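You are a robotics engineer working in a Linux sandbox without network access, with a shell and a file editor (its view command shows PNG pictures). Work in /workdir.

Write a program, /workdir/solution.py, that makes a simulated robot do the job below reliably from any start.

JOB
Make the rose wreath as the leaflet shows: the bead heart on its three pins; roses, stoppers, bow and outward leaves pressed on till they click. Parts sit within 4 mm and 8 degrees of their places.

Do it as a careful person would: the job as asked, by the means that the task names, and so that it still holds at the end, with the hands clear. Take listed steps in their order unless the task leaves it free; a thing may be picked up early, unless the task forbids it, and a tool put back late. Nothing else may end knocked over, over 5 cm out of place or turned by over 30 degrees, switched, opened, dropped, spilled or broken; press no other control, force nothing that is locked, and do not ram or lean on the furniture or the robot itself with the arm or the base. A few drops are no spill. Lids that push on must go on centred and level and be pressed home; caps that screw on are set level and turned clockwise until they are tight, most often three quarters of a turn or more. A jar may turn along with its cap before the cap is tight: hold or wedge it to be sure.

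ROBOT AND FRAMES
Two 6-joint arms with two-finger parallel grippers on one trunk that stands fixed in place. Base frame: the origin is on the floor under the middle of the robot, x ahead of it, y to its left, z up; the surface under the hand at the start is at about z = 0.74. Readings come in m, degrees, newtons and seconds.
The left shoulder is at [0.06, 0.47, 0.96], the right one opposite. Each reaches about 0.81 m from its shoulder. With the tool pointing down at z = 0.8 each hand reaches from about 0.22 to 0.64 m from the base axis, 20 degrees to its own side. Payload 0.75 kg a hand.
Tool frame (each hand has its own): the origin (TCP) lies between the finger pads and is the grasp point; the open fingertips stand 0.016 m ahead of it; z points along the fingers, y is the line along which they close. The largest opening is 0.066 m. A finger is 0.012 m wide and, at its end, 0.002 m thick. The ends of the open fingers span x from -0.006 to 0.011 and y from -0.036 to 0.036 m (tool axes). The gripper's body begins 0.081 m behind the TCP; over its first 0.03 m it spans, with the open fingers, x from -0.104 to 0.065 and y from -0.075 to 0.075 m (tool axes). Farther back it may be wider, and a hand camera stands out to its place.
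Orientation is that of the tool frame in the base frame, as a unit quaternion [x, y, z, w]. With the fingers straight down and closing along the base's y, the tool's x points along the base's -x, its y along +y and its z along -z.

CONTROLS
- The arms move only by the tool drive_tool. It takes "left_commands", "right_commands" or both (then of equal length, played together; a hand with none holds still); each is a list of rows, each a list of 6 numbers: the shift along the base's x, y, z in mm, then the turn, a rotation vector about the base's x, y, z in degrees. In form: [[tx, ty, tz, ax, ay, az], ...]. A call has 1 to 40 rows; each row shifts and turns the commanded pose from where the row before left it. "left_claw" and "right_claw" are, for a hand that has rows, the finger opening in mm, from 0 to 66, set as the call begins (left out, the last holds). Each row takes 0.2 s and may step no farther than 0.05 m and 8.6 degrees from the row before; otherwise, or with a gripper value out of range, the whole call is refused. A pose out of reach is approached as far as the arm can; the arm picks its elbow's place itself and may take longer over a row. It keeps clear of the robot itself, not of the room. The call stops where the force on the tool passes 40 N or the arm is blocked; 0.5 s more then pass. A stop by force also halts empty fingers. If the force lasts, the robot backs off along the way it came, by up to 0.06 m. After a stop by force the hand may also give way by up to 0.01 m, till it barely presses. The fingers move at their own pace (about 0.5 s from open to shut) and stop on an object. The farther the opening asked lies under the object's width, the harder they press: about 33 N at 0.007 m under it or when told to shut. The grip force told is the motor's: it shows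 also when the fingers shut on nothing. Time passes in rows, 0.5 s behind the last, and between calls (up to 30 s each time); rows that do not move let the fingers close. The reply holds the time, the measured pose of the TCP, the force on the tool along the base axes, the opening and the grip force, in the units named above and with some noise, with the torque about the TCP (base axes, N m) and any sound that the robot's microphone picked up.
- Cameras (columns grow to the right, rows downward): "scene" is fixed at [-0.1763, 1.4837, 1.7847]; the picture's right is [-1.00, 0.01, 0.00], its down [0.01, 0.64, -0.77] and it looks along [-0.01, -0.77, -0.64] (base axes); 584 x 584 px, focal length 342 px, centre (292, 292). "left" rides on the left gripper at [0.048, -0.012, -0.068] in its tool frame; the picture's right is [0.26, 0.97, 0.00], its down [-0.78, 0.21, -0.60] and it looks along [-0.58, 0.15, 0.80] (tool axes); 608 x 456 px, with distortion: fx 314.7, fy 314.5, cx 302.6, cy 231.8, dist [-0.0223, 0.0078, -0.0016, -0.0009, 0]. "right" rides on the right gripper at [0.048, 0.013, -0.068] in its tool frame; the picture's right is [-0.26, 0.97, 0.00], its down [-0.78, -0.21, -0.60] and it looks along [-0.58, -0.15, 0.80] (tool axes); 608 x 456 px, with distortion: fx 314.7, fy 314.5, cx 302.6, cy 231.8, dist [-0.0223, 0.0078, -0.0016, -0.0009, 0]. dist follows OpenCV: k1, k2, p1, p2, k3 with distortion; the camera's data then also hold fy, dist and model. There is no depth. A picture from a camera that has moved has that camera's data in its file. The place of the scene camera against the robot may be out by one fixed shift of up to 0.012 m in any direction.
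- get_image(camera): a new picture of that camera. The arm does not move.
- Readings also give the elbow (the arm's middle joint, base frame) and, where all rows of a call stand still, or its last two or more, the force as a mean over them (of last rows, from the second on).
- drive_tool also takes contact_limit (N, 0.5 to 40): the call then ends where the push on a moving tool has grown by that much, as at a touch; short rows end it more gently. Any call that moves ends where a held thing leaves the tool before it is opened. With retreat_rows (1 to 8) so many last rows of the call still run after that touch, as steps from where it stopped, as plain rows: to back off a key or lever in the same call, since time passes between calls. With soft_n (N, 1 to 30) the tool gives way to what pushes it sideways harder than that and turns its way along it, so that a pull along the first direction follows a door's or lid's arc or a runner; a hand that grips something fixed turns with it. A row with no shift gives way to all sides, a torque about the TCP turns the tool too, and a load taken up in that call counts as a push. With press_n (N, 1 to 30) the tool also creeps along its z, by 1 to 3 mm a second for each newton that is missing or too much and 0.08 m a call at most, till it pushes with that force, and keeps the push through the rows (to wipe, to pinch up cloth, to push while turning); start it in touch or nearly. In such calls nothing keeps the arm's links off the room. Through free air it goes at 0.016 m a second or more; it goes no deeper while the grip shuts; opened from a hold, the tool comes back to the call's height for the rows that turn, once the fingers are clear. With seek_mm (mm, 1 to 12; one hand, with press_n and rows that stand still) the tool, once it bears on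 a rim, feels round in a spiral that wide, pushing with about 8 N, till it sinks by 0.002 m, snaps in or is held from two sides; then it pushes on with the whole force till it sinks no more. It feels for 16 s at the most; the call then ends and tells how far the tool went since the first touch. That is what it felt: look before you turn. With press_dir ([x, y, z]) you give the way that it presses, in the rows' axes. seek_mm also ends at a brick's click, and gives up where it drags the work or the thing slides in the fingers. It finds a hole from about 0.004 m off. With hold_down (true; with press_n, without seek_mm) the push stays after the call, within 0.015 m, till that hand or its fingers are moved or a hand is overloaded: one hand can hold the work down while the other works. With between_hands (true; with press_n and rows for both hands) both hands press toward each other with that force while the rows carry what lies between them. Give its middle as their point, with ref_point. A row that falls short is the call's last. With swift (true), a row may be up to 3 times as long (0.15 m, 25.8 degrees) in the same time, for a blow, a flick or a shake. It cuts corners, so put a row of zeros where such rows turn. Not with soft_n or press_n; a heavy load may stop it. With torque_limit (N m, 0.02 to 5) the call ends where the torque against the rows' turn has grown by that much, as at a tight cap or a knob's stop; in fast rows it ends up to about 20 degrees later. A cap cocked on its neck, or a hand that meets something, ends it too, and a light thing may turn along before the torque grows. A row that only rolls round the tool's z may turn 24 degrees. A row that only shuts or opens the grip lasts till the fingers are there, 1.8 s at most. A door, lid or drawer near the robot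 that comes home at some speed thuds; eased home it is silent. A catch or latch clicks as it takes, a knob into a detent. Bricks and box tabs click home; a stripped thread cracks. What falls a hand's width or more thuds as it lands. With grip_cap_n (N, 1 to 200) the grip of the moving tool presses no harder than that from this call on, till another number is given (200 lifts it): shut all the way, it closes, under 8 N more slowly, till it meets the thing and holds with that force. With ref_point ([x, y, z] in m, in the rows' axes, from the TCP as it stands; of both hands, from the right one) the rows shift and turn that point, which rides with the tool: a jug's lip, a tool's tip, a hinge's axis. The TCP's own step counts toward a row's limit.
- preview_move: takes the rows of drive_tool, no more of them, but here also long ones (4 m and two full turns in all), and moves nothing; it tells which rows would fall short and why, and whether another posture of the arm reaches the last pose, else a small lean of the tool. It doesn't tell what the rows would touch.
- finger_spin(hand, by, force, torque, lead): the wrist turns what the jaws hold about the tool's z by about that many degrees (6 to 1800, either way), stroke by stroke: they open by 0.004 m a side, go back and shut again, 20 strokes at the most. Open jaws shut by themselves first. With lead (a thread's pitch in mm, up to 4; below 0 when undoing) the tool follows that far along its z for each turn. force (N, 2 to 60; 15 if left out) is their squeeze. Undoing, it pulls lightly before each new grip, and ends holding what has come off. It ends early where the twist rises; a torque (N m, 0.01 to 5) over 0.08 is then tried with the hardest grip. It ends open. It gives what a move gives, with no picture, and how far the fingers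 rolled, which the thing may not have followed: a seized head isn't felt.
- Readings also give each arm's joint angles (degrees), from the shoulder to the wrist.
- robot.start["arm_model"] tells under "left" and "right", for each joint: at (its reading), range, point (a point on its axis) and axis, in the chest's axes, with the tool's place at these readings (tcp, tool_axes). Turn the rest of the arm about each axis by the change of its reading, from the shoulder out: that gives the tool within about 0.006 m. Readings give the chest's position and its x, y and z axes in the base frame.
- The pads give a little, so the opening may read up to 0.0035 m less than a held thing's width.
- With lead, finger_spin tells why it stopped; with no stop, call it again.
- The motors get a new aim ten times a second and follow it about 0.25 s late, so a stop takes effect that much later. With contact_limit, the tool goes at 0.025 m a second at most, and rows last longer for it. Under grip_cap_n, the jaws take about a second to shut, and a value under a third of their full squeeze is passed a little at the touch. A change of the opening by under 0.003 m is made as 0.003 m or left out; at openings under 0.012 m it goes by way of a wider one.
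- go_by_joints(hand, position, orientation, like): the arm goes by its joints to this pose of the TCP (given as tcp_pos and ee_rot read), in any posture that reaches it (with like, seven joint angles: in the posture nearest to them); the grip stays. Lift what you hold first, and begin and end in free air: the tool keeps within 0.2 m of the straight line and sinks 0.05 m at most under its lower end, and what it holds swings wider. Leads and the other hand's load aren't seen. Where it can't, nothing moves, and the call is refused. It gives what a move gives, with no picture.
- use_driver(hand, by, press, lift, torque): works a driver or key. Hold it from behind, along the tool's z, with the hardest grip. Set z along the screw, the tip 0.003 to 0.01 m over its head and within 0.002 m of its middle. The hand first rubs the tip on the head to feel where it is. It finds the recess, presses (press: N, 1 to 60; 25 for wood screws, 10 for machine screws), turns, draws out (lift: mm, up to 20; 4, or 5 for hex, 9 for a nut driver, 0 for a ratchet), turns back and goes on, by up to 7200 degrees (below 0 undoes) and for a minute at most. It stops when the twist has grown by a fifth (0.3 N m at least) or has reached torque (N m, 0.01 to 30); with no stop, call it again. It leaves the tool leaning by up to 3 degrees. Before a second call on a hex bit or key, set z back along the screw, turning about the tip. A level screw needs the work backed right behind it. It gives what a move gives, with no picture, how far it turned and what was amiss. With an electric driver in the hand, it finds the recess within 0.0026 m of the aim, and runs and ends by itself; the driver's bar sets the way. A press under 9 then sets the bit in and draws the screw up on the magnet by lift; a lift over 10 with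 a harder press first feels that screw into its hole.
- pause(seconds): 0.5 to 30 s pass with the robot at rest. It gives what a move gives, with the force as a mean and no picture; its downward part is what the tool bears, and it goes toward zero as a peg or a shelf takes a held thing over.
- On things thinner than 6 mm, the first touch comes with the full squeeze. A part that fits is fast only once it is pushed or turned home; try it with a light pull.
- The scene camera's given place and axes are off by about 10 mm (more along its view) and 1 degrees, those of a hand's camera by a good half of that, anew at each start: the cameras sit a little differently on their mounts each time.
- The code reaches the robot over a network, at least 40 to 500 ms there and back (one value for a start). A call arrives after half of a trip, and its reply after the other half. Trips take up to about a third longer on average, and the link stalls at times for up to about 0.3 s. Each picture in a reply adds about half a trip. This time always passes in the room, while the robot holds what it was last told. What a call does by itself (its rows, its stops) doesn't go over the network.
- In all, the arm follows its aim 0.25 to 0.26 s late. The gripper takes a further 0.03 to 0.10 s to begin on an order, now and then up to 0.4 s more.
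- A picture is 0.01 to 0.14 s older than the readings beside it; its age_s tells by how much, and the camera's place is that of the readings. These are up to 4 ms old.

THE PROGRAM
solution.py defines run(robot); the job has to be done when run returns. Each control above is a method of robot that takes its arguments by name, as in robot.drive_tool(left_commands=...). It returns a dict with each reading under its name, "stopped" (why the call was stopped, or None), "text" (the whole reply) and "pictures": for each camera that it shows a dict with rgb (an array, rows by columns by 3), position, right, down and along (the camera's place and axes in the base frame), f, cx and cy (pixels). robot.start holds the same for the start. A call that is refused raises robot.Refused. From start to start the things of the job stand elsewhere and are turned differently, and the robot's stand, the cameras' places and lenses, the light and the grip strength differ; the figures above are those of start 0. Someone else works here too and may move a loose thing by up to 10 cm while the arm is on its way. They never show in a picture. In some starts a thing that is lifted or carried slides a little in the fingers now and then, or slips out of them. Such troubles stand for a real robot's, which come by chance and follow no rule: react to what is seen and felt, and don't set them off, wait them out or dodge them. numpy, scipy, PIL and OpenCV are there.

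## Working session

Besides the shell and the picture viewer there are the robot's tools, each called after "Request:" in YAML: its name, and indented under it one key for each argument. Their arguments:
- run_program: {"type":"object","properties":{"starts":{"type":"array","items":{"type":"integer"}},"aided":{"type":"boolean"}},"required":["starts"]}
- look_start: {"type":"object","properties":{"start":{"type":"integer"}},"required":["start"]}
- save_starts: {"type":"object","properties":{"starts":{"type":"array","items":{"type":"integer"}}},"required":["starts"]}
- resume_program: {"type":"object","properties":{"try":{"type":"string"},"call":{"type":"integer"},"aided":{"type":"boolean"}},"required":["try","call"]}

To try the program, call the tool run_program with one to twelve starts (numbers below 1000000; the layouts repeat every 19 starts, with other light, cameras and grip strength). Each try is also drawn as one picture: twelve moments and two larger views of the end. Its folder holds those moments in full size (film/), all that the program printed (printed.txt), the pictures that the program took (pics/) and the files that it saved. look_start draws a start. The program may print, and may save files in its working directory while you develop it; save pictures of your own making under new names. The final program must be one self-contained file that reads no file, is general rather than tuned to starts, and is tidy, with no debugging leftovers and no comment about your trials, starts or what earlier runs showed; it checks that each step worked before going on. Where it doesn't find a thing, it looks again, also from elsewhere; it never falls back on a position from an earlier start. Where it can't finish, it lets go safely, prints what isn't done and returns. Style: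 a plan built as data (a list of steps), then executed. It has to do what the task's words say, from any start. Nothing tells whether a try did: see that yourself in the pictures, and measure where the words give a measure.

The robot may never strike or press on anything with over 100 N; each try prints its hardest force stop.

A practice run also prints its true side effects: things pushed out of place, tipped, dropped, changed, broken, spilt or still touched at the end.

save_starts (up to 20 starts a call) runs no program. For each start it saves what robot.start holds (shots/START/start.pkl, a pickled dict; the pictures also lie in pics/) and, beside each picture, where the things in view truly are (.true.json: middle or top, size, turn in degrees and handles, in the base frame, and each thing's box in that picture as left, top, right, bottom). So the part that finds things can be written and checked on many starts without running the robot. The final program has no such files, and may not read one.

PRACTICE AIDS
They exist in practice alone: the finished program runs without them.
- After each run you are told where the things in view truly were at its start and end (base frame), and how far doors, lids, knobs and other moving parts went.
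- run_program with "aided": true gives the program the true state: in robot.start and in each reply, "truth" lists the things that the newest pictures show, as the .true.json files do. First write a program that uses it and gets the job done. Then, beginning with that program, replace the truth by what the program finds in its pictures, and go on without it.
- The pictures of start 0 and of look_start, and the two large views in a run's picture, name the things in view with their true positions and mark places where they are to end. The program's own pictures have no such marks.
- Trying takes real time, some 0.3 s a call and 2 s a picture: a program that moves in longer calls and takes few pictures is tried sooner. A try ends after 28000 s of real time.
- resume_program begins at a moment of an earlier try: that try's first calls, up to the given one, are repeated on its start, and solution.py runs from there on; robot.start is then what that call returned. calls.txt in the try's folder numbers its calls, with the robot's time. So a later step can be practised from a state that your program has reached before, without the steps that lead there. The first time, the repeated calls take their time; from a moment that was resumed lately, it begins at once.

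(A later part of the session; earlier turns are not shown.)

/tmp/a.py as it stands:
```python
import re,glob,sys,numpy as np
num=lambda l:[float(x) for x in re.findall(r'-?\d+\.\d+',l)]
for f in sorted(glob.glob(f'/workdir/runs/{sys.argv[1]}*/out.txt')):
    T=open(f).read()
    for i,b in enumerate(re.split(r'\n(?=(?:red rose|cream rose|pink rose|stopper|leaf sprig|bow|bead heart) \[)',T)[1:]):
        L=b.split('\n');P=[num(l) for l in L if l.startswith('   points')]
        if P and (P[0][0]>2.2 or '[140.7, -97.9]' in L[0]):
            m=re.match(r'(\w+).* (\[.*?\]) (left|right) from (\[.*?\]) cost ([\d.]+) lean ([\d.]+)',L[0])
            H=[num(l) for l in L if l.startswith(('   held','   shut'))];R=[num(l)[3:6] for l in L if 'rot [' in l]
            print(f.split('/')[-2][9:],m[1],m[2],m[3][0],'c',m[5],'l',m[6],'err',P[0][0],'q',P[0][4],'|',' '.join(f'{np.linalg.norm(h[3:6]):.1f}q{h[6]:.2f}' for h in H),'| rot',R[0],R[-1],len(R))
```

```bash
cd /workdir; python3 dev/brief.py 026 | cut -c1-210; python3 /tmp/a.py 026
```

```text
== 026_start69 END cpu 54.137243092 wall 1364.1146166324615 calls 753
437 bead[0.0, 0.0] l [336. 428.] c6.0 l7.0 dabs0 watch6 
   dabs [1, 1, 1, 1, 1, 1, 1, 1, 1, 1, 1, 1, 1, 1, 1, 1, 1, 1, 1]
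== 026_start76 END cpu 90.940838786 wall 1549.6759049892426 calls 835
95 red[30.0, 27.0] l [ 374. -140.] c3.92 l32.0 dabs0   the red rose is no longer where it was call 98 [(None, '', 0.0599, [0.355, -0.105, 0.816])]
556 bead[0.0, 0.0] l [367. 517.] c5.42 l7.0 dabs0 watch4 
   dabs [1, 1, 1, 1, 1, 1, 1, 1, 1, 1, 1, 1, 1, 1, 1, 1, 1, 1, 1]
== 026_start77 END cpu 47.278236338 wall 1525.4521629810333 calls 807
420 bead[0.0, 0.0] l [360. 331.] c5.62 l7.0 dabs0 watch4 
   dabs [1, 1, 1, 1, 1, 3, 1, 1, 2, 2, 1, 1, 1, 1, 1, 1, 1, 1, 1]
== 026_start79 END cpu 44.441181862 wall 1381.6838388442993 calls 777
472 bead[0.0, 0.0] l [358. 412.] c5.86 l7.0 dabs0 watch4 
   dabs [1, 1, 1, 2, 1, 1, 1, 1, 1, 5, 1, 1, 1, 1, 1, 1, 1, 1, 2]
== 026_start80 END cpu 56.196123362 wall 1332.4154152870178 calls 799
396 pink[78.0, 91.0] r [ 296. -278.] c5.71 l0.0 via dabs0   the pink rose is no longer where it was call 399 [(None, 'snap', 0.0595, [0.296, -0.277, 0.848])]
473 bead[0.0, 0.0] l [340. 417.] c4.45 l0.0 dabs0 watch4 
   dabs [1, 1, 1, 3, 1, 1, 1, 1, 1, 1, 1, 2, 1, 1, 1, 1, 1, 1, 1]
== 026_start81 END cpu 109.420334218 wall 2200.4562747478485 calls 1264
90 red[30.0, 27.0] r [ 432. -276.] c2.29 l27.0 dabs8  
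147 red[30.0, -27.0] r [ 250. -338.] c0.77 l16.0 dabs18   the red rose did not go on its peg call 237 [(None, '', 0.0428, [0.409, 0.032, 0.823])]
277 red[30.0, -27.0] r [ 256. -342.] c1.25 l16.0 dabs18   the red rose did not go on its peg call 365 [(None, '', 0.0428, [0.414, 0.035, 0.82])]
406 red[30.0, -27.0] r [ 262. -348.] c1.33 l10.0 dabs16  
497 cream[82.0, 36.0] l [ 254. -158.] c5.07 l27.0 dabs7  
551 cream[82.0, -36.0] r [ 348. -196.] c2.61 l22.0 dabs4  1.0/0q0.2 0.9/0q0.2
675 pink[27.0, -80.0] r [ 590. -340.] c0.05 l8.0 dabs7  
859 bead[0.0, 0.0] l [339. 421.] c6.07 l7.0 dabs0 watch4 
1036 leaf[39.3, 150.1] l [222. 328.] c0.16 l8.0 dabs0   the fingers did not close on the leaf sprig call 1044 [(None, 'snap', 0.0, [0.221, 0.327, 0.762])]
1119 leaf[39.3, -150.1] r [ 372. -108.] c0.06 l0.0 dabs17  
   dabs [8, 18, 18, 16, 7, 4, 1, 1, 2, 7, 1, 4, 1, 1, 1, 1, 1, 1, 1, 17, 1]
== 026_start82 END cpu 246.898676102 wall 1189.46173787117 calls 595
118 red[30.0, -27.0] r [ 300. -332.] c0.79 l16.0 dabs0   the fingers did not close on the red rose call 128 [(None, 'snap', 0.0, [0.301, -0.33, 0.776])] the red rose has tipped over where no hand can right it c
263 red[30.0, -27.0] r [ 328. -548.] c0.72 l16.0 dabs0   the red rose is no longer where it was call 268 [(None, 'snap', 0.0598, [0.34, -0.54, 0.828])] the red rose has tipped over where no hand can right it ca
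332 red[30.0, -27.0] r [ 330. -548.] c0.82 l16.0 dabs0   the red rose is no longer where it was call 336 [(None, 'snap', 0.0598, [0.337, -0.557, 0.829])] the red rose has tipped over where no hand can right it 
400 red[30.0, -27.0] r [ 332. -552.] c1.06 l10.0 dabs0   the red rose is no longer where it was call 404 [(None, 'snap', 0.0598, [0.342, -0.551, 0.827])] the red rose has tipped over where no hand can right it 
467 red[30.0, -27.0] r [ 328. -548.] c1.12 l10.0 dabs0   the red rose is no longer where it was call 471 [(None, 'snap', 0.0598, [0.336, -0.552, 0.828])] the red rose has tipped over where no hand can right it 
535 red[30.0, -27.0] r [ 330. -550.] c1.16 l8.0 dabs0   the red rose is no longer where it was call 539 [(None, 'snap', 0.0598, [0.331, -0.543, 0.83])] the red rose has tipped over where no hand can right it ca
   dabs [1]
== 026_start83 END cpu 70.903461885 wall 1479.1604158878326 calls 870
453 bead[0.0, 0.0] l [341. 415.] c4.6 l0.0 dabs0 watch1  the bead heart tips in the fingers call 472 [(None, 'snap', 0.0132, [0.347, 0.156, 0.844]), (None, 'snap', 0.0657, [0.326, 0.029, 0.94])]
504 bead[0.0, 0.0] l [340. 416.] c6.1 l0.0 dabs0 watch1  the bead heart tips in the fingers call 523 [(None, 'snap', 0.0132, [0.347, 0.15, 0.844]), (None, 'snap', 0.0657, [0.331, 0.027, 0.94])]
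556 bead[0.0, 0.0] l [339. 416.] c7.62 l0.0 dabs0 watch4 
   dabs [1, 2, 1, 1, 1, 1, 2, 1, 1, 1, 1, 1, 1, 1, 1, 1, 1, 1, 1]
== 026_start84 END cpu 64.687958928 wall 1422.07381939888 calls 812
499 bead[0.0, 0.0] l [355. 416.] c5.71 l7.0 dabs0 watch4 
   dabs [1, 1, 1, 1, 1, 1, 1, 1, 1, 1, 1, 1, 1, 1, 1, 1, 1, 1, 1]
== 026_start85 END cpu 56.534288231 wall 1436.739539384842 calls 787
90 red[30.0, 27.0] r [ 552. -240.] c2.41 l27.0 dabs7  
198 cream[82.0, -36.0] r [ 540. -346.] c2.64 l22.0 dabs0   the cream rose is no longer where it was call 202 [(None, 'snap', 0.0602, [0.515, -0.357, 0.824])]
454 pink[78.0, 91.0] l [228.  19.] c0.05 l0.0 dabs1  5.3/0q0.4 5.2/0q0.3
480 bead[0.0, 0.0] l [348. 421.] c6.02 l7.0 dabs0 watch4 
   dabs [7, 1, 1, 1, 1, 1, 1, 1, 1, 1, 1, 1, 1, 1, 1, 1, 2, 1, 1]
== 026_start86 END cpu 44.019085027 wall 1337.7290978431702 calls 752
441 bead[0.0, 0.0] l [354. 407.] c5.86 l7.0 dabs0 watch4 
   dabs [1, 2, 1, 1, 1, 3, 2, 1, 1, 1, 1, 1, 1, 1, 1, 1, 1, 2, 1]
== 026_start87 END cpu 55.785320811 wall 1482.1584014892578 calls 778
464 bead[0.0, 0.0] l [340. 431.] c6.26 l7.0 dabs0 watch4 
   dabs [1, 1, 1, 3, 1, 1, 1, 1, 1, 1, 2, 1, 1, 1, 1, 1, 1, 1, 1]
69 leaf [140.7, -97.9] l c 8.48 l 27.0 err 3.27 q 0.92 | 1.2q0.88 2.2q0.84 2.2q0.84 | rot [0.4, -0.0, -0.3] [-0.8, 0.1, 0.2] 6
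76 leaf [140.7, 97.9] l c 0.11 l 0.0 err 2.9 q 0.95 | 0.3q0.87 3.5q0.90 3.6q0.90 | rot [-0.1, 0.0, -0.3] [0.1, -0.1, 0.4] 4
76 leaf [140.7, -97.9] l c 4.64 l 8.0 err 0.85 q 0.87 | 0.0q0.54 0.2q0.87 0.2q0.85 | rot [-0.5, -0.4, 0.3] [0.5, 0.1, 0.1] 5
76 leaf [39.3, 150.1] l c 0.06 l 0.0 err 2.28 q 0.96 | 0.5q0.72 4.4q0.79 4.6q0.83 | rot [0.2, 0.4, -0.2] [0.3, 0.1, 0.0] 4
76 leaf [39.3, -150.1] l c 1.57 l 0.0 err 3.13 q 0.91 | 0.2q0.91 4.1q0.90 4.1q0.90 | rot [0.2, 0.2, 0.2] [-0.1, -0.0, 0.1] 4
77 leaf [140.7, -97.9] r c 0.47 l 8.0 err 1.39 q 0.83 | 0.3q0.78 0.1q0.88 0.0q0.88 | rot [-0.0, -0.2, 0.1] [-0.1, -0.2, -0.1] 4
77 leaf [39.3, -150.1] r c 0.05 l 0.0 err 2.71 q 0.83 | 1.0q0.50 0.0q0.87 0.1q0.87 | rot [0.2, -0.0, -0.2] [-0.4, -0.4, 0.4] 7
79 leaf [140.7, -97.9] l c 8.76 l 27.0 err 1.97 q 0.93 | 2.4q0.78 1.4q0.80 1.4q0.83 | rot [-0.4, -0.5, -0.3] [-0.3, -0.0, -0.3] 5
79 bow [-126.0, 0.0] l c 6.31 l 0.0 err 4.61 q 0.85 | 1.6q0.67 0.1q0.63 0.0q0.67 | rot [0.1, 0.2, 0.0] [1.3, 0.9, -0.0] 10
80 leaf [140.7, -97.9] l c 4.89 l 27.0 err 1.53 q 0.86 | 0.2q0.74 0.5q0.86 0.5q0.85 | rot [-0.1, 0.4, -0.3] [-0.9, 0.1, 0.7] 4
81 leaf [140.7, -97.9] l c 7.73 l 27.0 err 5.19 q 0.93 | 2.3q0.57 0.0q0.83 0.0q0.80 | rot [-0.1, -0.2, 0.2] [0.5, 0.2, -0.2] 5
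83 leaf [140.7, -97.9] l c 5.05 l 27.0 err 7.38 q 0.88 | 0.2q0.33 2.2q0.88 2.2q0.77 | rot [0.2, 0.2, 0.1] [-0.7, 0.4, 0.1] 4
84 leaf [140.7, -97.9] l c 8.62 l 27.0 err 2.8 q 0.94 | 0.2q0.68 2.9q0.81 2.9q0.79 | rot [0.1, -0.3, -0.1] [-0.8, -0.8, 0.1] 4
84 leaf [39.3, -150.1] r c 0.09 l 0.0 err 2.98 q 0.82 | 3.1q0.46 3.7q0.89 3.5q0.87 | rot [0.2, 0.1, 0.0] [-0.7, 0.9, -0.0] 6
85 leaf [140.7, -97.9] l c 9.11 l 27.0 err 1.98 q 0.93 | 1.0q0.69 4.3q0.87 4.1q0.87 | rot [0.2, -0.1, -0.0] [-0.6, -0.9, 0.3] 4
86 leaf [140.7, -97.9] l c 7.84 l 27.0 err 2.66 q 0.95 | 1.5q0.81 1.8q0.86 1.8q0.88 | rot [0.0, 0.6, 0.5] [-0.2, -0.1, -0.3] 5
87 leaf [140.7, -97.9] l c 7.62 l 27.0 err 1.59 q 0.92 | 0.1q0.66 0.4q0.74 0.4q0.79 | rot [0.1, 0.2, -0.3] [-0.5, -0.0, 0.1] 4
87 leaf [39.3, -150.1] r c 0.16 l 0.0 err 2.59 q 0.83 | 1.7q0.74 1.9q0.86 1.8q0.86 | rot [0.5, -0.5, 0.2] [-0.4, -0.0, -0.3] 5
```

```bash
cd /workdir && cut -c1-200 runs/026_start82/out.txt | head -120
```

```text
form guess 8.18 2
calib left 9 [0.31, 0.35, 0.44] 1.08 [-0.37, 0.98, 1.07] [0.21, 0.14, 0.06, 0.0, 0.03, -0.04, -3.09, -1.1, -1.17]
calib right 18 [0.34, 0.34, 0.44] 1.39 [0.64, -4.14, 1.41] [-0.42, -0.12, -0.16, 0.03, 0.45, -0.58, -2.86, 2.8, -3.98]
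   form [0.24, 0.02] -0.78 q 0.88 864
   strays stopper [(np.float32(0.21), [622.0, 46.0]), (np.float32(0.169), [528.0, -618.0]), (np.float32(0.166), [310.0, -534.0]), (np.float32(0.163), [364.0, -580.0]), (np.float32(0.0), [662.0, -80.0]
survey {'red rose': [[590, -174], [300, -332]], 'cream rose': [[478, -238], [560, -264], [342, -264]], 'pink rose': [[494, -362], [264, -238], [638, -332], [390, -358], [306, -160], [394, -180]], 'bea
red rose [30.0, 27.0] right from [590.0, -174.0] cost 1.9 lean 27.0 via None call 91
   inspect [-1.56, -2.02] 0.82 154
   at [-1.31, -0.33, -0.81] 0.6 
   shut [0.51, 0.38, -0.86] [0.27, -0.04, -0.33] 0.68 w 43.4 g 33.3 grip [12.33, 0.04, 33.63]
   held [0.06, -0.06, -0.07] [-0.0, 0.0, 0.01] q 0.74 0.73 90 w 43.4
   held [0.02, -0.02, -0.02] [-0.0, 0.0, 0.01] q 0.79 0.8 90 w 43.4
   form [-0.55, -0.65] -0.76 q 0.88 362
     near [1.48, 2.64, 30.5] rot [0.4, -0.4, 0.2] F [0.1, 0.6, 1.8] 
     near [-1.23, -2.38, 20.63] rot [-1.0, 0.5, 0.0] F [-2.9, -4.6, 0.8] 
     in [-1.07, -1.55, 11.1] rot [-1.0, 0.5, 0.0] F [-3.7, -5.3, 1.1] 
     down [-0.93, -0.87, 1.37] rot [-0.8, 0.5, 0.0] F [0.1, 0.6, 1.5] 
     press 4 [-1.02, -1.29, 0.37] rot [-0.8, 0.6, -0.2] F [-0.6, -0.9, 5.9] 
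     press 8 [-2.35, -2.48, -0.59] rot [-1.3, 1.1, -0.2] F [0.8, 1.8, 8.5] snap
red rose [30.0, -27.0] right from [300.0, -332.0] cost 0.79 lean 16.0 via None call 118
   inspect [1.47, 2.5] 0.89 175
   at [0.08, -0.14, 0.56] 1 
red rose: the fingers did not close on the red rose
TROUBLE the fingers did not close on the red rose call 128 [(None, 'snap', 0.0, [0.301, -0.33, 0.776])]
   form [-0.37, -0.86] -0.63 q 0.86 721
   strays red rose [(np.float32(0.191), [336.0, -558.0]), (np.float32(0.18), [198.0, -300.0]), (np.float32(0.173), [324.0, -536.0]), (np.float32(0.0), [456.0, -540.0])]
   strays stopper [(np.float32(0.21), [622.0, 46.0]), (np.float32(0.168), [528.0, -618.0]), (np.float32(0.168), [364.0, -574.0]), (np.float32(0.158), [310.0, -534.0]), (np.float32(0.0), [776.0, -540.0
survey {'red rose': [[198, -300, '?']], 'cream rose': [[478, -238], [340, -264], [560, -264]], 'pink rose': [[494, -360], [264, -238], [638, -332], [390, -358], [394, -180], [306, -160]], 'bead heart'
EXAMINE red rose [198.0, -300.0] 2 tilt 62.0 score 0.76 call 164
   righting inf [np.float64(54.0), np.float64(116.0)] [[187.0, -293.0], [308.0, -52.0]]
red rose: the red rose has tipped over where no hand can right it
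TROUBLE the red rose has tipped over where no hand can right it call 164 [(None, 'snap', 0.0657, [0.249, -0.314, 0.863])]
   form [0.18, 0.01] -0.71 q 0.87 997
   strays red rose [(np.float32(0.193), [328.0, -540.0]), (np.float32(0.191), [196.0, -298.0]), (np.float32(0.19), [338.0, -564.0]), (np.float32(0.0), [458.0, -552.0]), (np.float32(0.0), [458.0, -532.
   strays stopper [(np.float32(0.227), [624.0, 46.0]), (np.float32(0.181), [528.0, -616.0]), (np.float32(0.162), [366.0, -584.0]), (np.float32(0.16), [312.0, -534.0]), (np.float32(0.0), [474.0, -582.0
survey {'red rose': [[196, -298, '?']], 'cream rose': [[340, -266], [478, -238], [560, -264]], 'pink rose': [[392, -356], [264, -238], [638, -332], [494, -362], [306, -158], [394, -176]], 'bead heart'
EXAMINE red rose [196.0, -298.0] 2 tilt 62.0 score 0.75 call 200
   righting inf [np.float64(54.0), np.float64(116.0)] [[187.0, -293.0], [308.0, -52.0]]
red rose: the red rose has tipped over where no hand can right it
TROUBLE the red rose has tipped over where no hand can right it call 200 [(None, 'snap', 0.0657, [0.251, -0.31, 0.864])]
   form [-0.23, -0.1] -0.67 q 0.87 852
   strays red rose [(np.float32(0.187), [338.0, -562.0]), (np.float32(0.187), [196.0, -298.0]), (np.float32(0.187), [328.0, -542.0]), (np.float32(0.0), [458.0, -548.0])]
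   strays stopper [(np.float32(0.209), [622.0, 46.0]), (np.float32(0.174), [528.0, -618.0]), (np.float32(0.164), [310.0, -534.0]), (np.float32(0.162), [364.0, -580.0]), (np.float32(0.0), [660.0, -80.0
survey {'red rose': [[196, -298, '?']], 'cream rose': [[478, -238], [560, -264], [340, -266]], 'pink rose': [[494, -360], [638, -332], [264, -238], [390, -358], [306, -160], [394, -180]], 'bead heart'
EXAMINE red rose [196.0, -298.0] 2 tilt 62.0 score 0.74 call 235
   righting inf [np.float64(54.0), np.float64(116.0)] [[187.0, -293.0], [308.0, -52.0]]
red rose: the red rose has tipped over where no hand can right it
TROUBLE the red rose has tipped over where no hand can right it call 235 [(None, 'snap', 0.0657, [0.249, -0.311, 0.862])]
   form [-0.11, 0.23] -0.64 q 0.86 712
   strays red rose [(np.float32(0.19), [336.0, -558.0]), (np.float32(0.182), [198.0, -300.0]), (np.float32(0.171), [324.0, -536.0]), (np.float32(0.0), [456.0, -542.0])]
   strays stopper [(np.float32(0.214), [622.0, 46.0]), (np.float32(0.161), [528.0, -618.0]), (np.float32(0.0), [660.0, -78.0]), (np.float32(0.0), [832.0, -96.0])]
survey {'red rose': [[328, -548]], 'cream rose': [[478, -238], [340, -264], [560, -264]], 'pink rose': [[494, -360], [264, -238], [638, -332], [390, -358], [394, -180], [306, -158]], 'bead heart': [[3
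red rose [30.0, -27.0] right from [328.0, -548.0] cost 0.72 lean 16.0 via None call 263
   inspect [-11.78, -3.92] 0.4 164
   inspect [0.43, 0.0] 0.28 204
red rose: the red rose is no longer where it was
TROUBLE the red rose is no longer where it was call 268 [(None, 'snap', 0.0598, [0.34, -0.54, 0.828])]
   form [0.28, -0.05] -0.72 q 0.89 1001
   strays red rose [(np.float32(0.193), [328.0, -542.0]), (np.float32(0.19), [338.0, -564.0]), (np.float32(0.189), [196.0, -298.0]), (np.float32(0.0), [458.0, -552.0]), (np.float32(0.0), [458.0, -532.
   strays stopper [(np.float32(0.227), [624.0, 46.0]), (np.float32(0.181), [528.0, -616.0]), (np.float32(0.163), [310.0, -534.0]), (np.float32(0.162), [366.0, -584.0]), (np.float32(0.0), [476.0, -582.
survey {'red rose': [[196, -298, '?']], 'cream rose': [[340, -266], [478, -238], [560, -262]], 'pink rose': [[390, -356], [264, -236], [638, -332], [494, -362], [306, -158], [394, -176]], 'bead heart'
EXAMINE red rose [196.0, -298.0] 2 tilt 62.0 score 0.77 call 304
   righting inf [np.float64(54.0), np.float64(116.0)] [[187.0, -293.0], [308.0, -52.0]]
red rose: the red rose has tipped over where no hand can right it
TROUBLE the red rose has tipped over where no hand can right it call 304 [(None, 'snap', 0.0657, [0.248, -0.31, 0.863])]
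   form [-0.28, 0.06] -0.72 q 0.86 854
   strays red rose [(np.float32(0.189), [196.0, -298.0]), (np.float32(0.188), [328.0, -542.0]), (np.float32(0.187), [338.0, -562.0]), (np.float32(0.0), [458.0, -548.0])]
   strays stopper [(np.float32(0.212), [622.0, 46.0]), (np.float32(0.176), [528.0, -618.0]), (np.float32(0.0), [448.0, -518.0]), (np.float32(0.0), [474.0, -578.0])]
survey {'red rose': [[330, -548]], 'cream rose': [[478, -238], [560, -262], [340, -266]], 'pink rose': [[494, -360], [638, -332], [264, -238], [390, -356], [306, -158], [394, -180]], 'bead heart': [[3
red rose [30.0, -27.0] right from [330.0, -548.0] cost 0.82 lean 16.0 via None call 332
   inspect [-10.77, 10.48] 0.38 171
   inspect [-3.77, -2.68] 0.33 195
red rose: the red rose is no longer where it was
TROUBLE the red rose is no longer where it was call 336 [(None, 'snap', 0.0598, [0.337, -0.557, 0.829])]
   form [0.25, -0.13] -0.62 q 0.87 712
   strays red rose [(np.float32(0.19), [336.0, -558.0]), (np.float32(0.184), [196.0, -298.0]), (np.float32(0.173), [324.0, -536.0]), (np.float32(0.0), [456.0, -540.0])]
   strays stopper [(np.float32(0.212), [622.0, 46.0]), (np.float32(0.172), [364.0, -574.0]), (np.float32(0.165), [528.0, -618.0]), (np.float32(0.157), [310.0, -534.0]), (np.float32(0.0), [662.0, -80.0
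survey {'red rose': [[196, -298, '?']], 'cream rose': [[478, -238], [560, -264], [340, -264]], 'pink rose': [[494, -360], [264, -238], [638, -332], [390, -358], [394, -180], [306, -160]], 'bead heart'
EXAMINE red rose [196.0, -298.0] 2 tilt 62.0 score 0.74 call 371
   righting inf [np.float64(54.0), np.float64(116.0)] [[187.0, -293.0], [308.0, -52.0]]
red rose: the red rose has tipped over where no hand can right it
TROUBLE the red rose has tipped over where no hand can right it call 371 [(None, 'snap', 0.0657, [0.248, -0.309, 0.863])]
   form [0.19, 0.12] -0.72 q 0.88 996
   strays red rose [(np.float32(0.193), [328.0, -542.0]), (np.float32(0.19), [338.0, -564.0]), (np.float32(0.0), [456.0, -552.0]), (np.float32(0.0), [458.0, -532.0])]
survey {'red rose': [[332, -552]], 'cream rose': [[340, -266], [478, -238], [560, -264]], 'pink rose': [[392, -356], [264, -236], [638, -332], [494, -362], [306, -158], [394, -176]], 'bead heart': [[3
red rose [30.0, -27.0] right from [332.0, -552.0] cost 1.06 lean 10.0 via None call 400
   inspect [-2.57, 3.72] 0.31 188
   inspect [-2.43, 3.27] 0.32 189
red rose: the red rose is no longer where it was
TROUBLE the red rose is no longer where it was call 404 [(None, 'snap', 0.0598, [0.342, -0.551, 0.827])]
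   form [-0.24, -0.17] -0.72 q 0.86 847
   strays red rose [(np.float32(0.188), [198.0, -300.0]), (np.float32(0.187), [328.0, -542.0]), (np.float32(0.187), [338.0, -562.0]), (np.float32(0.0), [458.0, -548.0])]
   strays stopper [(np.float32(0.213), [622.0, 46.0]), (np.float32(0.178), [528.0, -618.0]), (np.float32(0.166), [310.0, -534.0]), (np.float32(0.162), [364.0, -580.0])]
survey {'red rose': [[198, -300, '?']], 'cream rose': [[478, -238], [560, -264], [340, -266]], 'pink rose': [[492, -360], [264, -238], [638, -332], [392, -358], [394, -180], [306, -158]], 'bead heart'
EXAMINE red rose [198.0, -300.0] 2 tilt 62.0 score 0.76 call 439
   righting inf [np.float64(54.0), np.float64(116.0)] [[187.0, -293.0], [308.0, -52.0]]
red rose: the red rose has tipped over where no hand can right it
TROUBLE the red rose has tipped over where no hand can right it call 439 [(None, 'snap', 0.0657, [0.25, -0.313, 0.863])]
   form [-0.03, 0.03] -0.6 q 0.86 711
   strays red rose [(np.float32(0.19), [336.0, -558.0]), (np.float32(0.184), [196.0, -298.0]), (np.float32(0.17), [324.0, -536.0]), (np.float32(0.0), [456.0, -540.0])]
   strays stopper [(np.float32(0.208), [624.0, 46.0]), (np.float32(0.171), [528.0, -618.0]), (np.float32(0.0), [660.0, -80.0]), (np.float32(0.0), [834.0, -94.0])]
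survey {'red rose': [[328, -548]], 'cream rose': [[478, -238], [560, -264], [340, -264]], 'pink rose': [[494, -360], [264, -238], [638, -332], [390, -358], [306, -160], [394, -180]], 'bead heart': [[3
red rose [30.0, -27.0] right from [328.0, -548.0] cost 1.12 lean 10.0 via None call 467
   inspect [0.57, -1.1] 0.36 196
   inspect [0.57, -1.1] 0.36 196
red rose: the red rose is no longer where it was
TROUBLE the red rose is no longer where it was call 471 [(None, 'snap', 0.0598, [0.336, -0.552, 0.828])]
   form [0.09, 0.06] -0.72 q 0.87 995
   strays red rose [(np.float32(0.193), [328.0, -542.0]), (np.float32(0.19), [338.0, -566.0]), (np.float32(0.188), [196.0, -298.0]), (np.float32(0.0), [458.0, -550.0]), (np.float32(0.0), [458.0, -532.
   strays stopper [(np.float32(0.226), [624.0, 46.0]), (np.float32(0.179), [528.0, -618.0]), (np.float32(0.162), [310.0, -534.0]), (np.float32(0.158), [366.0, -584.0]), (np.float32(0.152), [332.0, -59
survey {'red rose': [[196, -298, '?']], 'cream rose': [[340, -266], [478, -238], [560, -264]], 'pink rose': [[390, -356], [264, -238], [638, -332], [494, -362], [306, -158], [394, -176]], 'bead heart'
EXAMINE red rose [196.0, -298.0] 2 tilt 62.0 score 0.76 call 507
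   righting inf [np.float64(54.0), np.float64(116.0)] [[187.0, -293.0], [308.0, -52.0]]
red rose: the red rose has tipped over where no hand can right it
TROUBLE the red rose has tipped over where no hand can right it call 507 [(None, 'snap', 0.0657, [0.249, -0.31, 0.863])]
   form [-0.14, -0.11] -0.7 q 0.86 851
   strays red rose [(np.float32(0.191), [196.0, -300.0]), (np.float32(0.188), [328.0, -542.0]), (np.float32(0.187), [338.0, -562.0]), (np.float32(0.0), [458.0, -548.0])]
   strays stopper [(np.float32(0.218), [622.0, 46.0]), (np.float32(0.178), [528.0, -618.0]), (np.float32(0.0), [474.0, -578.0])]
survey {'red rose': [[330, -550]], 'cream rose': [[478, -238], [560, -264], [342, -264]], 'pink rose': [[494, -360], [638, -332], [264, -238], [390, -358], [394, -180], [306, -158]], 'bead heart': [[3
red rose [30.0, -27.0] right from [330.0, -550.0] cost 1.16 lean 8.0 via None call 535
```

```bash
cd /workdir && cat src/g_room.py; cat dev/lg.py | head -60
```

```text
# ---------------------------------------------------------------- room for the hand, and ways to hold a part

BENCH = Area((0.1, -0.62), (0.86, 0.8))
PINCH = np.array([0.0025, 0, 0.010])
HOVER = 0.055
LEANS = (-25, -10, 0, 8, 16, 22, 27, 32, 37, 42, 48)
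DECK_EDGE, DECK_TOP = 0.18, 0.84
LEAFLET_WIDTH, LEAFLET_HEIGHT, LEAFLET_LEAN = 0.42, 0.27, rad(30)
FORM_POSTS = [(x, y, radius, 0.018) for radius, places in [
    (0.091, mirrored((70, 77))), (0.075, mirrored((15, 45))), (0.07, mirrored((-40, 0))), (0.039, mirrored((-88, 0))),
    (0.017, mirrored((-122, 0)))] for x, y in places]

# How a part is handled: its bulk as upright posts (x, y, radius, top), the width and height of the place where it
# is pinched, the opening to come down with, and the hand's best heading against the part (none if it is round).
Grasp = namedtuple("Grasp", "posts width height opening heading")
ROSE_GRASP = Grasp([(0, 0, 0.0225, 0.04)], 0.045, 0.026, 0.06, None)
GRASPS = {
    "red rose": ROSE_GRASP, "cream rose": ROSE_GRASP, "pink rose": ROSE_GRASP,
    "stopper": Grasp([(0, 0, 0.009, 0.02)], 0.018, 0.014, 0.033, None),
    "leaf sprig": Grasp([(0, 0, 0.008, 0.019)] + [(x, y, 0.013, 0.011) for x, y in mirrored((20, 10), (35, 12))],
                        0.016, 0.012, 0.034, 0),
    "bow": Grasp([(0, 0, 0.009, 0.02)] + [(x, y, 0.013, 0.012) for x, y in mirrored((0, 18), (0, 32), (-28, 13))],
                 0.018, 0.013, 0.034, 90),
    "bead heart": Grasp([(x, y, *size) for x, y, _ in BEAD_MIDDLES for size in ((0.0072, 0.011), (0.005, 0.015))]
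                        + [(x, y, 0.0077, 0.003) for x, y in PINS], 0.015, 0.0098, 0.03, None),
}


@functools.cache
def hand_points(side, opening):
    """Points on the outside of a hand, in the tool's frame."""
    tip, root = FINGER[:4], FINGER[4:8]
    levels = [tip + (root - tip) * share for share in (0, 0.08, 0.18, 0.27, 0.36, 0.46, 0.58, 0.75, 1)]
    finger = np.vstack(levels + [(level[1] + level[3]) / 2 for level in levels]) + (0, opening / 2, 0)
    lens = 13 if side == "right" else -13
    body = [box((-28, 0, 28), range(-75, 76, 25), (-81,)), box((-30, 30), (-75, 0, 75), (-125,))]
    camera = box((35, 65), (lens - 18, lens, lens + 18), (-68, -82, -100))
    back = [box((-104, -80, -55), (-30, 0, 30), (-92,)), box((-104,), (-30, 0, 30), (-100, -110, -122, -135, -150))]
    return np.vstack([finger, finger * (1, -1, 1), *body, camera, *back])


def hand_shape(side, opening):
    """A hand as convex pieces: its two fingers, and all that lies behind them."""
    points = hand_points(side, opening)
    fingers = [(FINGER + (0, opening / 2, 0)) * (1, way, 1) for way in (1, -1)]
    return fingers + [np.vstack([points[points[:, 2] < -0.06], box((-30, 30), (-45, 45), (-55, -230))])]


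def posts_at(posts, pose):
    return [(*apply(pose, (x, y, 0))[:2], radius, pose[2, 3] - TABLE + top) for x, y, radius, top in posts]


class Obstacles:
    """Upright posts and the leaning leaflet. For each level it holds the distance to the nearest post."""

    STEP, LEVELS, FAR = 0.002, 36, 0.03

    def __init__(self, posts, leaflet):
        self.leaflet = leaflet
        self.field = np.full((self.LEVELS, *BENCH.points.shape[:2]), self.FAR, np.float32)
        for x, y, radius, top in posts:
            (i, k), (j, m) = BENCH.cells(np.array([x, y]) + np.array([[-1], [1]]) * (radius + self.FAR))
            gap = norm(BENCH.points[i:k, j:m] - (x, y), axis=2) - radius
            own = self.field[:min(int(top / self.STEP) + 1, self.LEVELS - 1), i:k, j:m]
            np.minimum(own, gap, out=own)

    def clearance(self, poses, points):
        """For each pose, the least distance of these points of it from any obstacle."""
        x, y, z = np.moveaxis(poses[..., :3, :3] @ points.T + poses[..., :3, 3:], -2, 0)
        levels = np.clip(np.floor((z - TABLE) / self.STEP), 0, self.LEVELS - 1)
        cells = [levels, (x - BENCH.low[0]) / CELL, (y - BENCH.low[1]) / CELL]
        gaps = np.minimum(map_coordinates(self.field, cells, order=1, mode="nearest"), 3 * (z - TABLE))
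        if self.leaflet is not None:
            x, y, z = np.moveaxis(apply(inv(self.leaflet), np.stack([x, y, z], -1)), -1, 0)
            ahead = z * np.sin(LEAFLET_LEAN) - x * np.cos(LEAFLET_LEAN)
            gaps = np.minimum(gaps, np.max([ahead, abs(y) - LEAFLET_WIDTH / 2, z - LEAFLET_HEIGHT], 0) - 0.006)
        return gaps.min(-1)


def deck_clearance(told_poses, points):
    """The room to the front of the robot's own deck, from which the arms keep off."""
    x, _, z = np.moveaxis(told_poses[..., :3, :3] @ points.T + told_poses[..., :3, 3:], -2, 0)
    return np.maximum(x - DECK_EDGE, z - DECK_TOP).min(-1)


def hover(tools):
    """The poses above these and back along the fingers, from which their grasp points are in good view."""
    return frame(tools[..., :3, :3], tools[..., :3, 3] + HOVER * ((0, 0, 1) - tools[..., :3, 2] * (1, 1, 0)))


def pinching(point, heading, lean, roll=0.0):
    return tool_pose(point, heading, lean, roll) @ frame(pos=-PINCH)


@functools.cache
def holds(kind):
    """The tool's poses in the part's frame by which it may be held, and what speaks against each.

    The bead heart is pinched between two beads that lie abreast of its centre of mass, so that it hangs level."""
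    grasp, ways = GRASPS[kind], []
    if kind == "bead heart":
        for one, other in zip(BEAD_MIDDLES, np.roll(BEAD_MIDDLES, 1, 0)):
            (x, y, _), along = (one + other) / 2, (other - one) / norm(other - one)
            lever = abs((BEAD_MIDDLES.mean(0) - (x, y, 0)) @ along)
            for way, lean, roll in itertools.product((1, -1), (-10, 0, 10, 20), (-14, -7, 0, 7, 14)):
                if lever < 0.025:
                    point, heading = (x, y, grasp.height + abs(roll) / 7000), np.arctan2(*way * along[1::-1])
                    ways.append((pinching(point, heading, rad(lean), rad(roll)),
                                 (lever / 0.015) ** 2 + (lean / 15) ** 2 + (roll / 10) ** 2))
    else:
        for heading in [0] if is_round(kind) else range(0, 360, 15):
            askew = 0 if is_round(kind) else abs((heading - grasp.heading + 90) % 180 - 90)
            ways += [(pinching((0, 0, grasp.height + 0.0025 * (askew > 20)), rad(heading), rad(lean)),
                      ((lean - 4) / 18) ** 2 + min(askew / 15, 2.5) ** 2) for lean in LEANS]
    return np.array([pose for pose, _ in ways]), np.array([cost for _, cost in ways])


def is_round(kind):
    return GRASPS[kind].heading is None and kind != "bead heart"


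def turns(count):
    return np.array([level(0, 0, 0, yaw) for yaw in np.arange(count) * 2 * np.pi / count])


def effort(arm, tools, opening, obstacles):
    """What speaks against each of these tool poses: joints near their ends, a twisted forearm, little room."""
    margin = np.minimum(arm.margin(tools), arm.margin(hover(tools)))
    joints, points = arm.joints_for(tools), hand_points(arm.side, opening)
    cost = (joints[..., 3] / rad(22)) ** 2 + 3 * np.clip(1 - margin / rad(18), 0, 1) ** 2
    cost += 10 * np.clip(1 - margin / rad(4), 0, 1) ** 2
    cost[(margin < 0) | (cost > 16)] = np.inf
    able = np.isfinite(cost)
    for some in np.array_split(np.argwhere(able), able.sum() // 2000 + 1):
        some = tuple(some.T)
        for gaps, least in ((obstacles.clearance(tools[some], points), -0.007),
                            (deck_clearance(arm.forward(joints[some]), points), 0.0)):
            cost[some] += np.where(gaps > least, (np.clip(0.008 - gaps, 0, 1) / 0.0033) ** 2, np.inf)
    return cost


import sys,pickle,glob,os
sys.path.insert(0,'/workdir/dev');sys.path.insert(0,'/workdir/tools')
from core import *
from sheet import sheet
np.set_printoptions(precision=4,suppress=True,linewidth=200)
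class Fake:
    def __init__(s,start): s.start=start
def load(run):
    path=glob.glob(f'/workdir/runs/{run}*/log.pkl')[0] if not os.path.exists(f'/workdir/runs/{run}/log.pkl') else f'/workdir/runs/{run}/log.pkl'
    log=pickle.load(open(path,'rb'))
    files=sorted([f for f in glob.glob(os.path.dirname(path)+'/pics/*.png') if int(os.path.basename(f).split('_')[0])>0],key=lambda f:int(os.path.basename(f).split('_')[0]))
    for f,r in zip(files,[r for n,kw,r in log if n=='get_image']): r['file']=f
    r=Fake(log[0][2]);arms={h:Arm(r,h) for h in HANDS}
    return log,arms
def pic(reply):
    c,p=next(iter(reply['pictures'].items()));p=dict(p)
    if p['rgb'] is None: p['rgb']=np.array(Image.open(reply['file']).convert('RGB'))
    if p['rgb'].ndim<3: p['rgb']=cv2.imdecode(p['rgb'],1)
    return c,p
def gam(rgb,g=0.7):
    x=rgb.astype(np.float32);x=x/np.percentile(x,99.5)
    return (255*np.clip(x,0,1)**g).astype(np.uint8)
from PIL import Image,ImageDraw
def plot(series,title='',size=(330,220),equal=False):
    """series: list of (x,y,colour or list of colours,line)"""
    im=Image.new('RGB',size,'white');d=ImageDraw.Draw(im)
    X=np.concatenate([np.ravel(s[0]) for s in series]);Y=np.concatenate([np.ravel(s[1]) for s in series])
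    x0,x1,y0,y1=X.min(),X.max()+1e-9,Y.min(),Y.max()+1e-9
    if equal:
        s=max((x1-x0)/(size[0]-50),(y1-y0)/(size[1]-35));x1=x0+s*(size[0]-50);y1=y0+s*(size[1]-35)
    f=lambda x,y:(40+(x-x0)/(x1-x0)*(size[0]-50),size[1]-18-(y-y0)/(y1-y0)*(size[1]-35))
    def ticks(a,b):
        st=10**np.floor(np.log10((b-a)/2.5));st*=max([k for k in(1,2,5) if (b-a)/(st*k)>=2.5]);return np.arange(np.ceil(a/st),np.floor(b/st)+1)*st
    for t in ticks(x0,x1): d.line([f(t,y0),f(t,y1)],fill=(220,220,220));d.text((f(t,y0)[0]-8,size[1]-14),f'{t:.4g}',fill='black')
    for t in ticks(y0,y1): d.line([f(x0,t),f(x1,t)],fill=(220,220,220) if abs(t)>1e-12 else (120,120,120));d.text((1,f(x0,t)[1]-5),f'{t:.4g}',fill='black')
    for s in series:
        P=[f(x,y) for x,y in zip(s[0],s[1])]
        if len(s)>3 and s[3]: d.line(P,fill=s[2])
        for i,(x,y) in enumerate(P): d.ellipse([x-1.5,y-1.5,x+1.5,y+1.5],fill=s[2] if isinstance(s[2],(str,tuple)) else s[2][i])
    d.text((45,1),title,fill='black');return np.array(im)
def grid(ims,cols,out='/workdir/view/a.png',scale=1,labels=None): sheet(ims,out,cols,scale,labels=labels or ['']*len(ims))
def views_of(run,tags=None):
    """yields (note, View) with the run's calibration"""
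    log,arms=load(run);out=[];form=None
    for n,kw,r in log:
        if n=='note' and kw['tag']=='calib':
            for a,e in zip(arms.values(),kw['errors']): a.set_errors(e)
            form=kw['form']
    note={}
    for n,kw,r in log:
        if n in('drive_tool','pause','go_by_joints'):
            for a in arms.values(): a.reply=r
        elif n=='note' and kw['tag'] not in('aim','calib'): note=kw
        elif n=='get_image':
            if tags is None or note.get('tag') in tags:
                c,p=pic(r)
                if c in arms: v=View(arms[c],p);v.truth=r.get('truth');v.n=r.get('n');v.note=note;out.append(v)
            note={}
    return out,arms,form
def draw(v,pts,col=(0,255,0),im=None,s=2,g=0.7,r=1):
```

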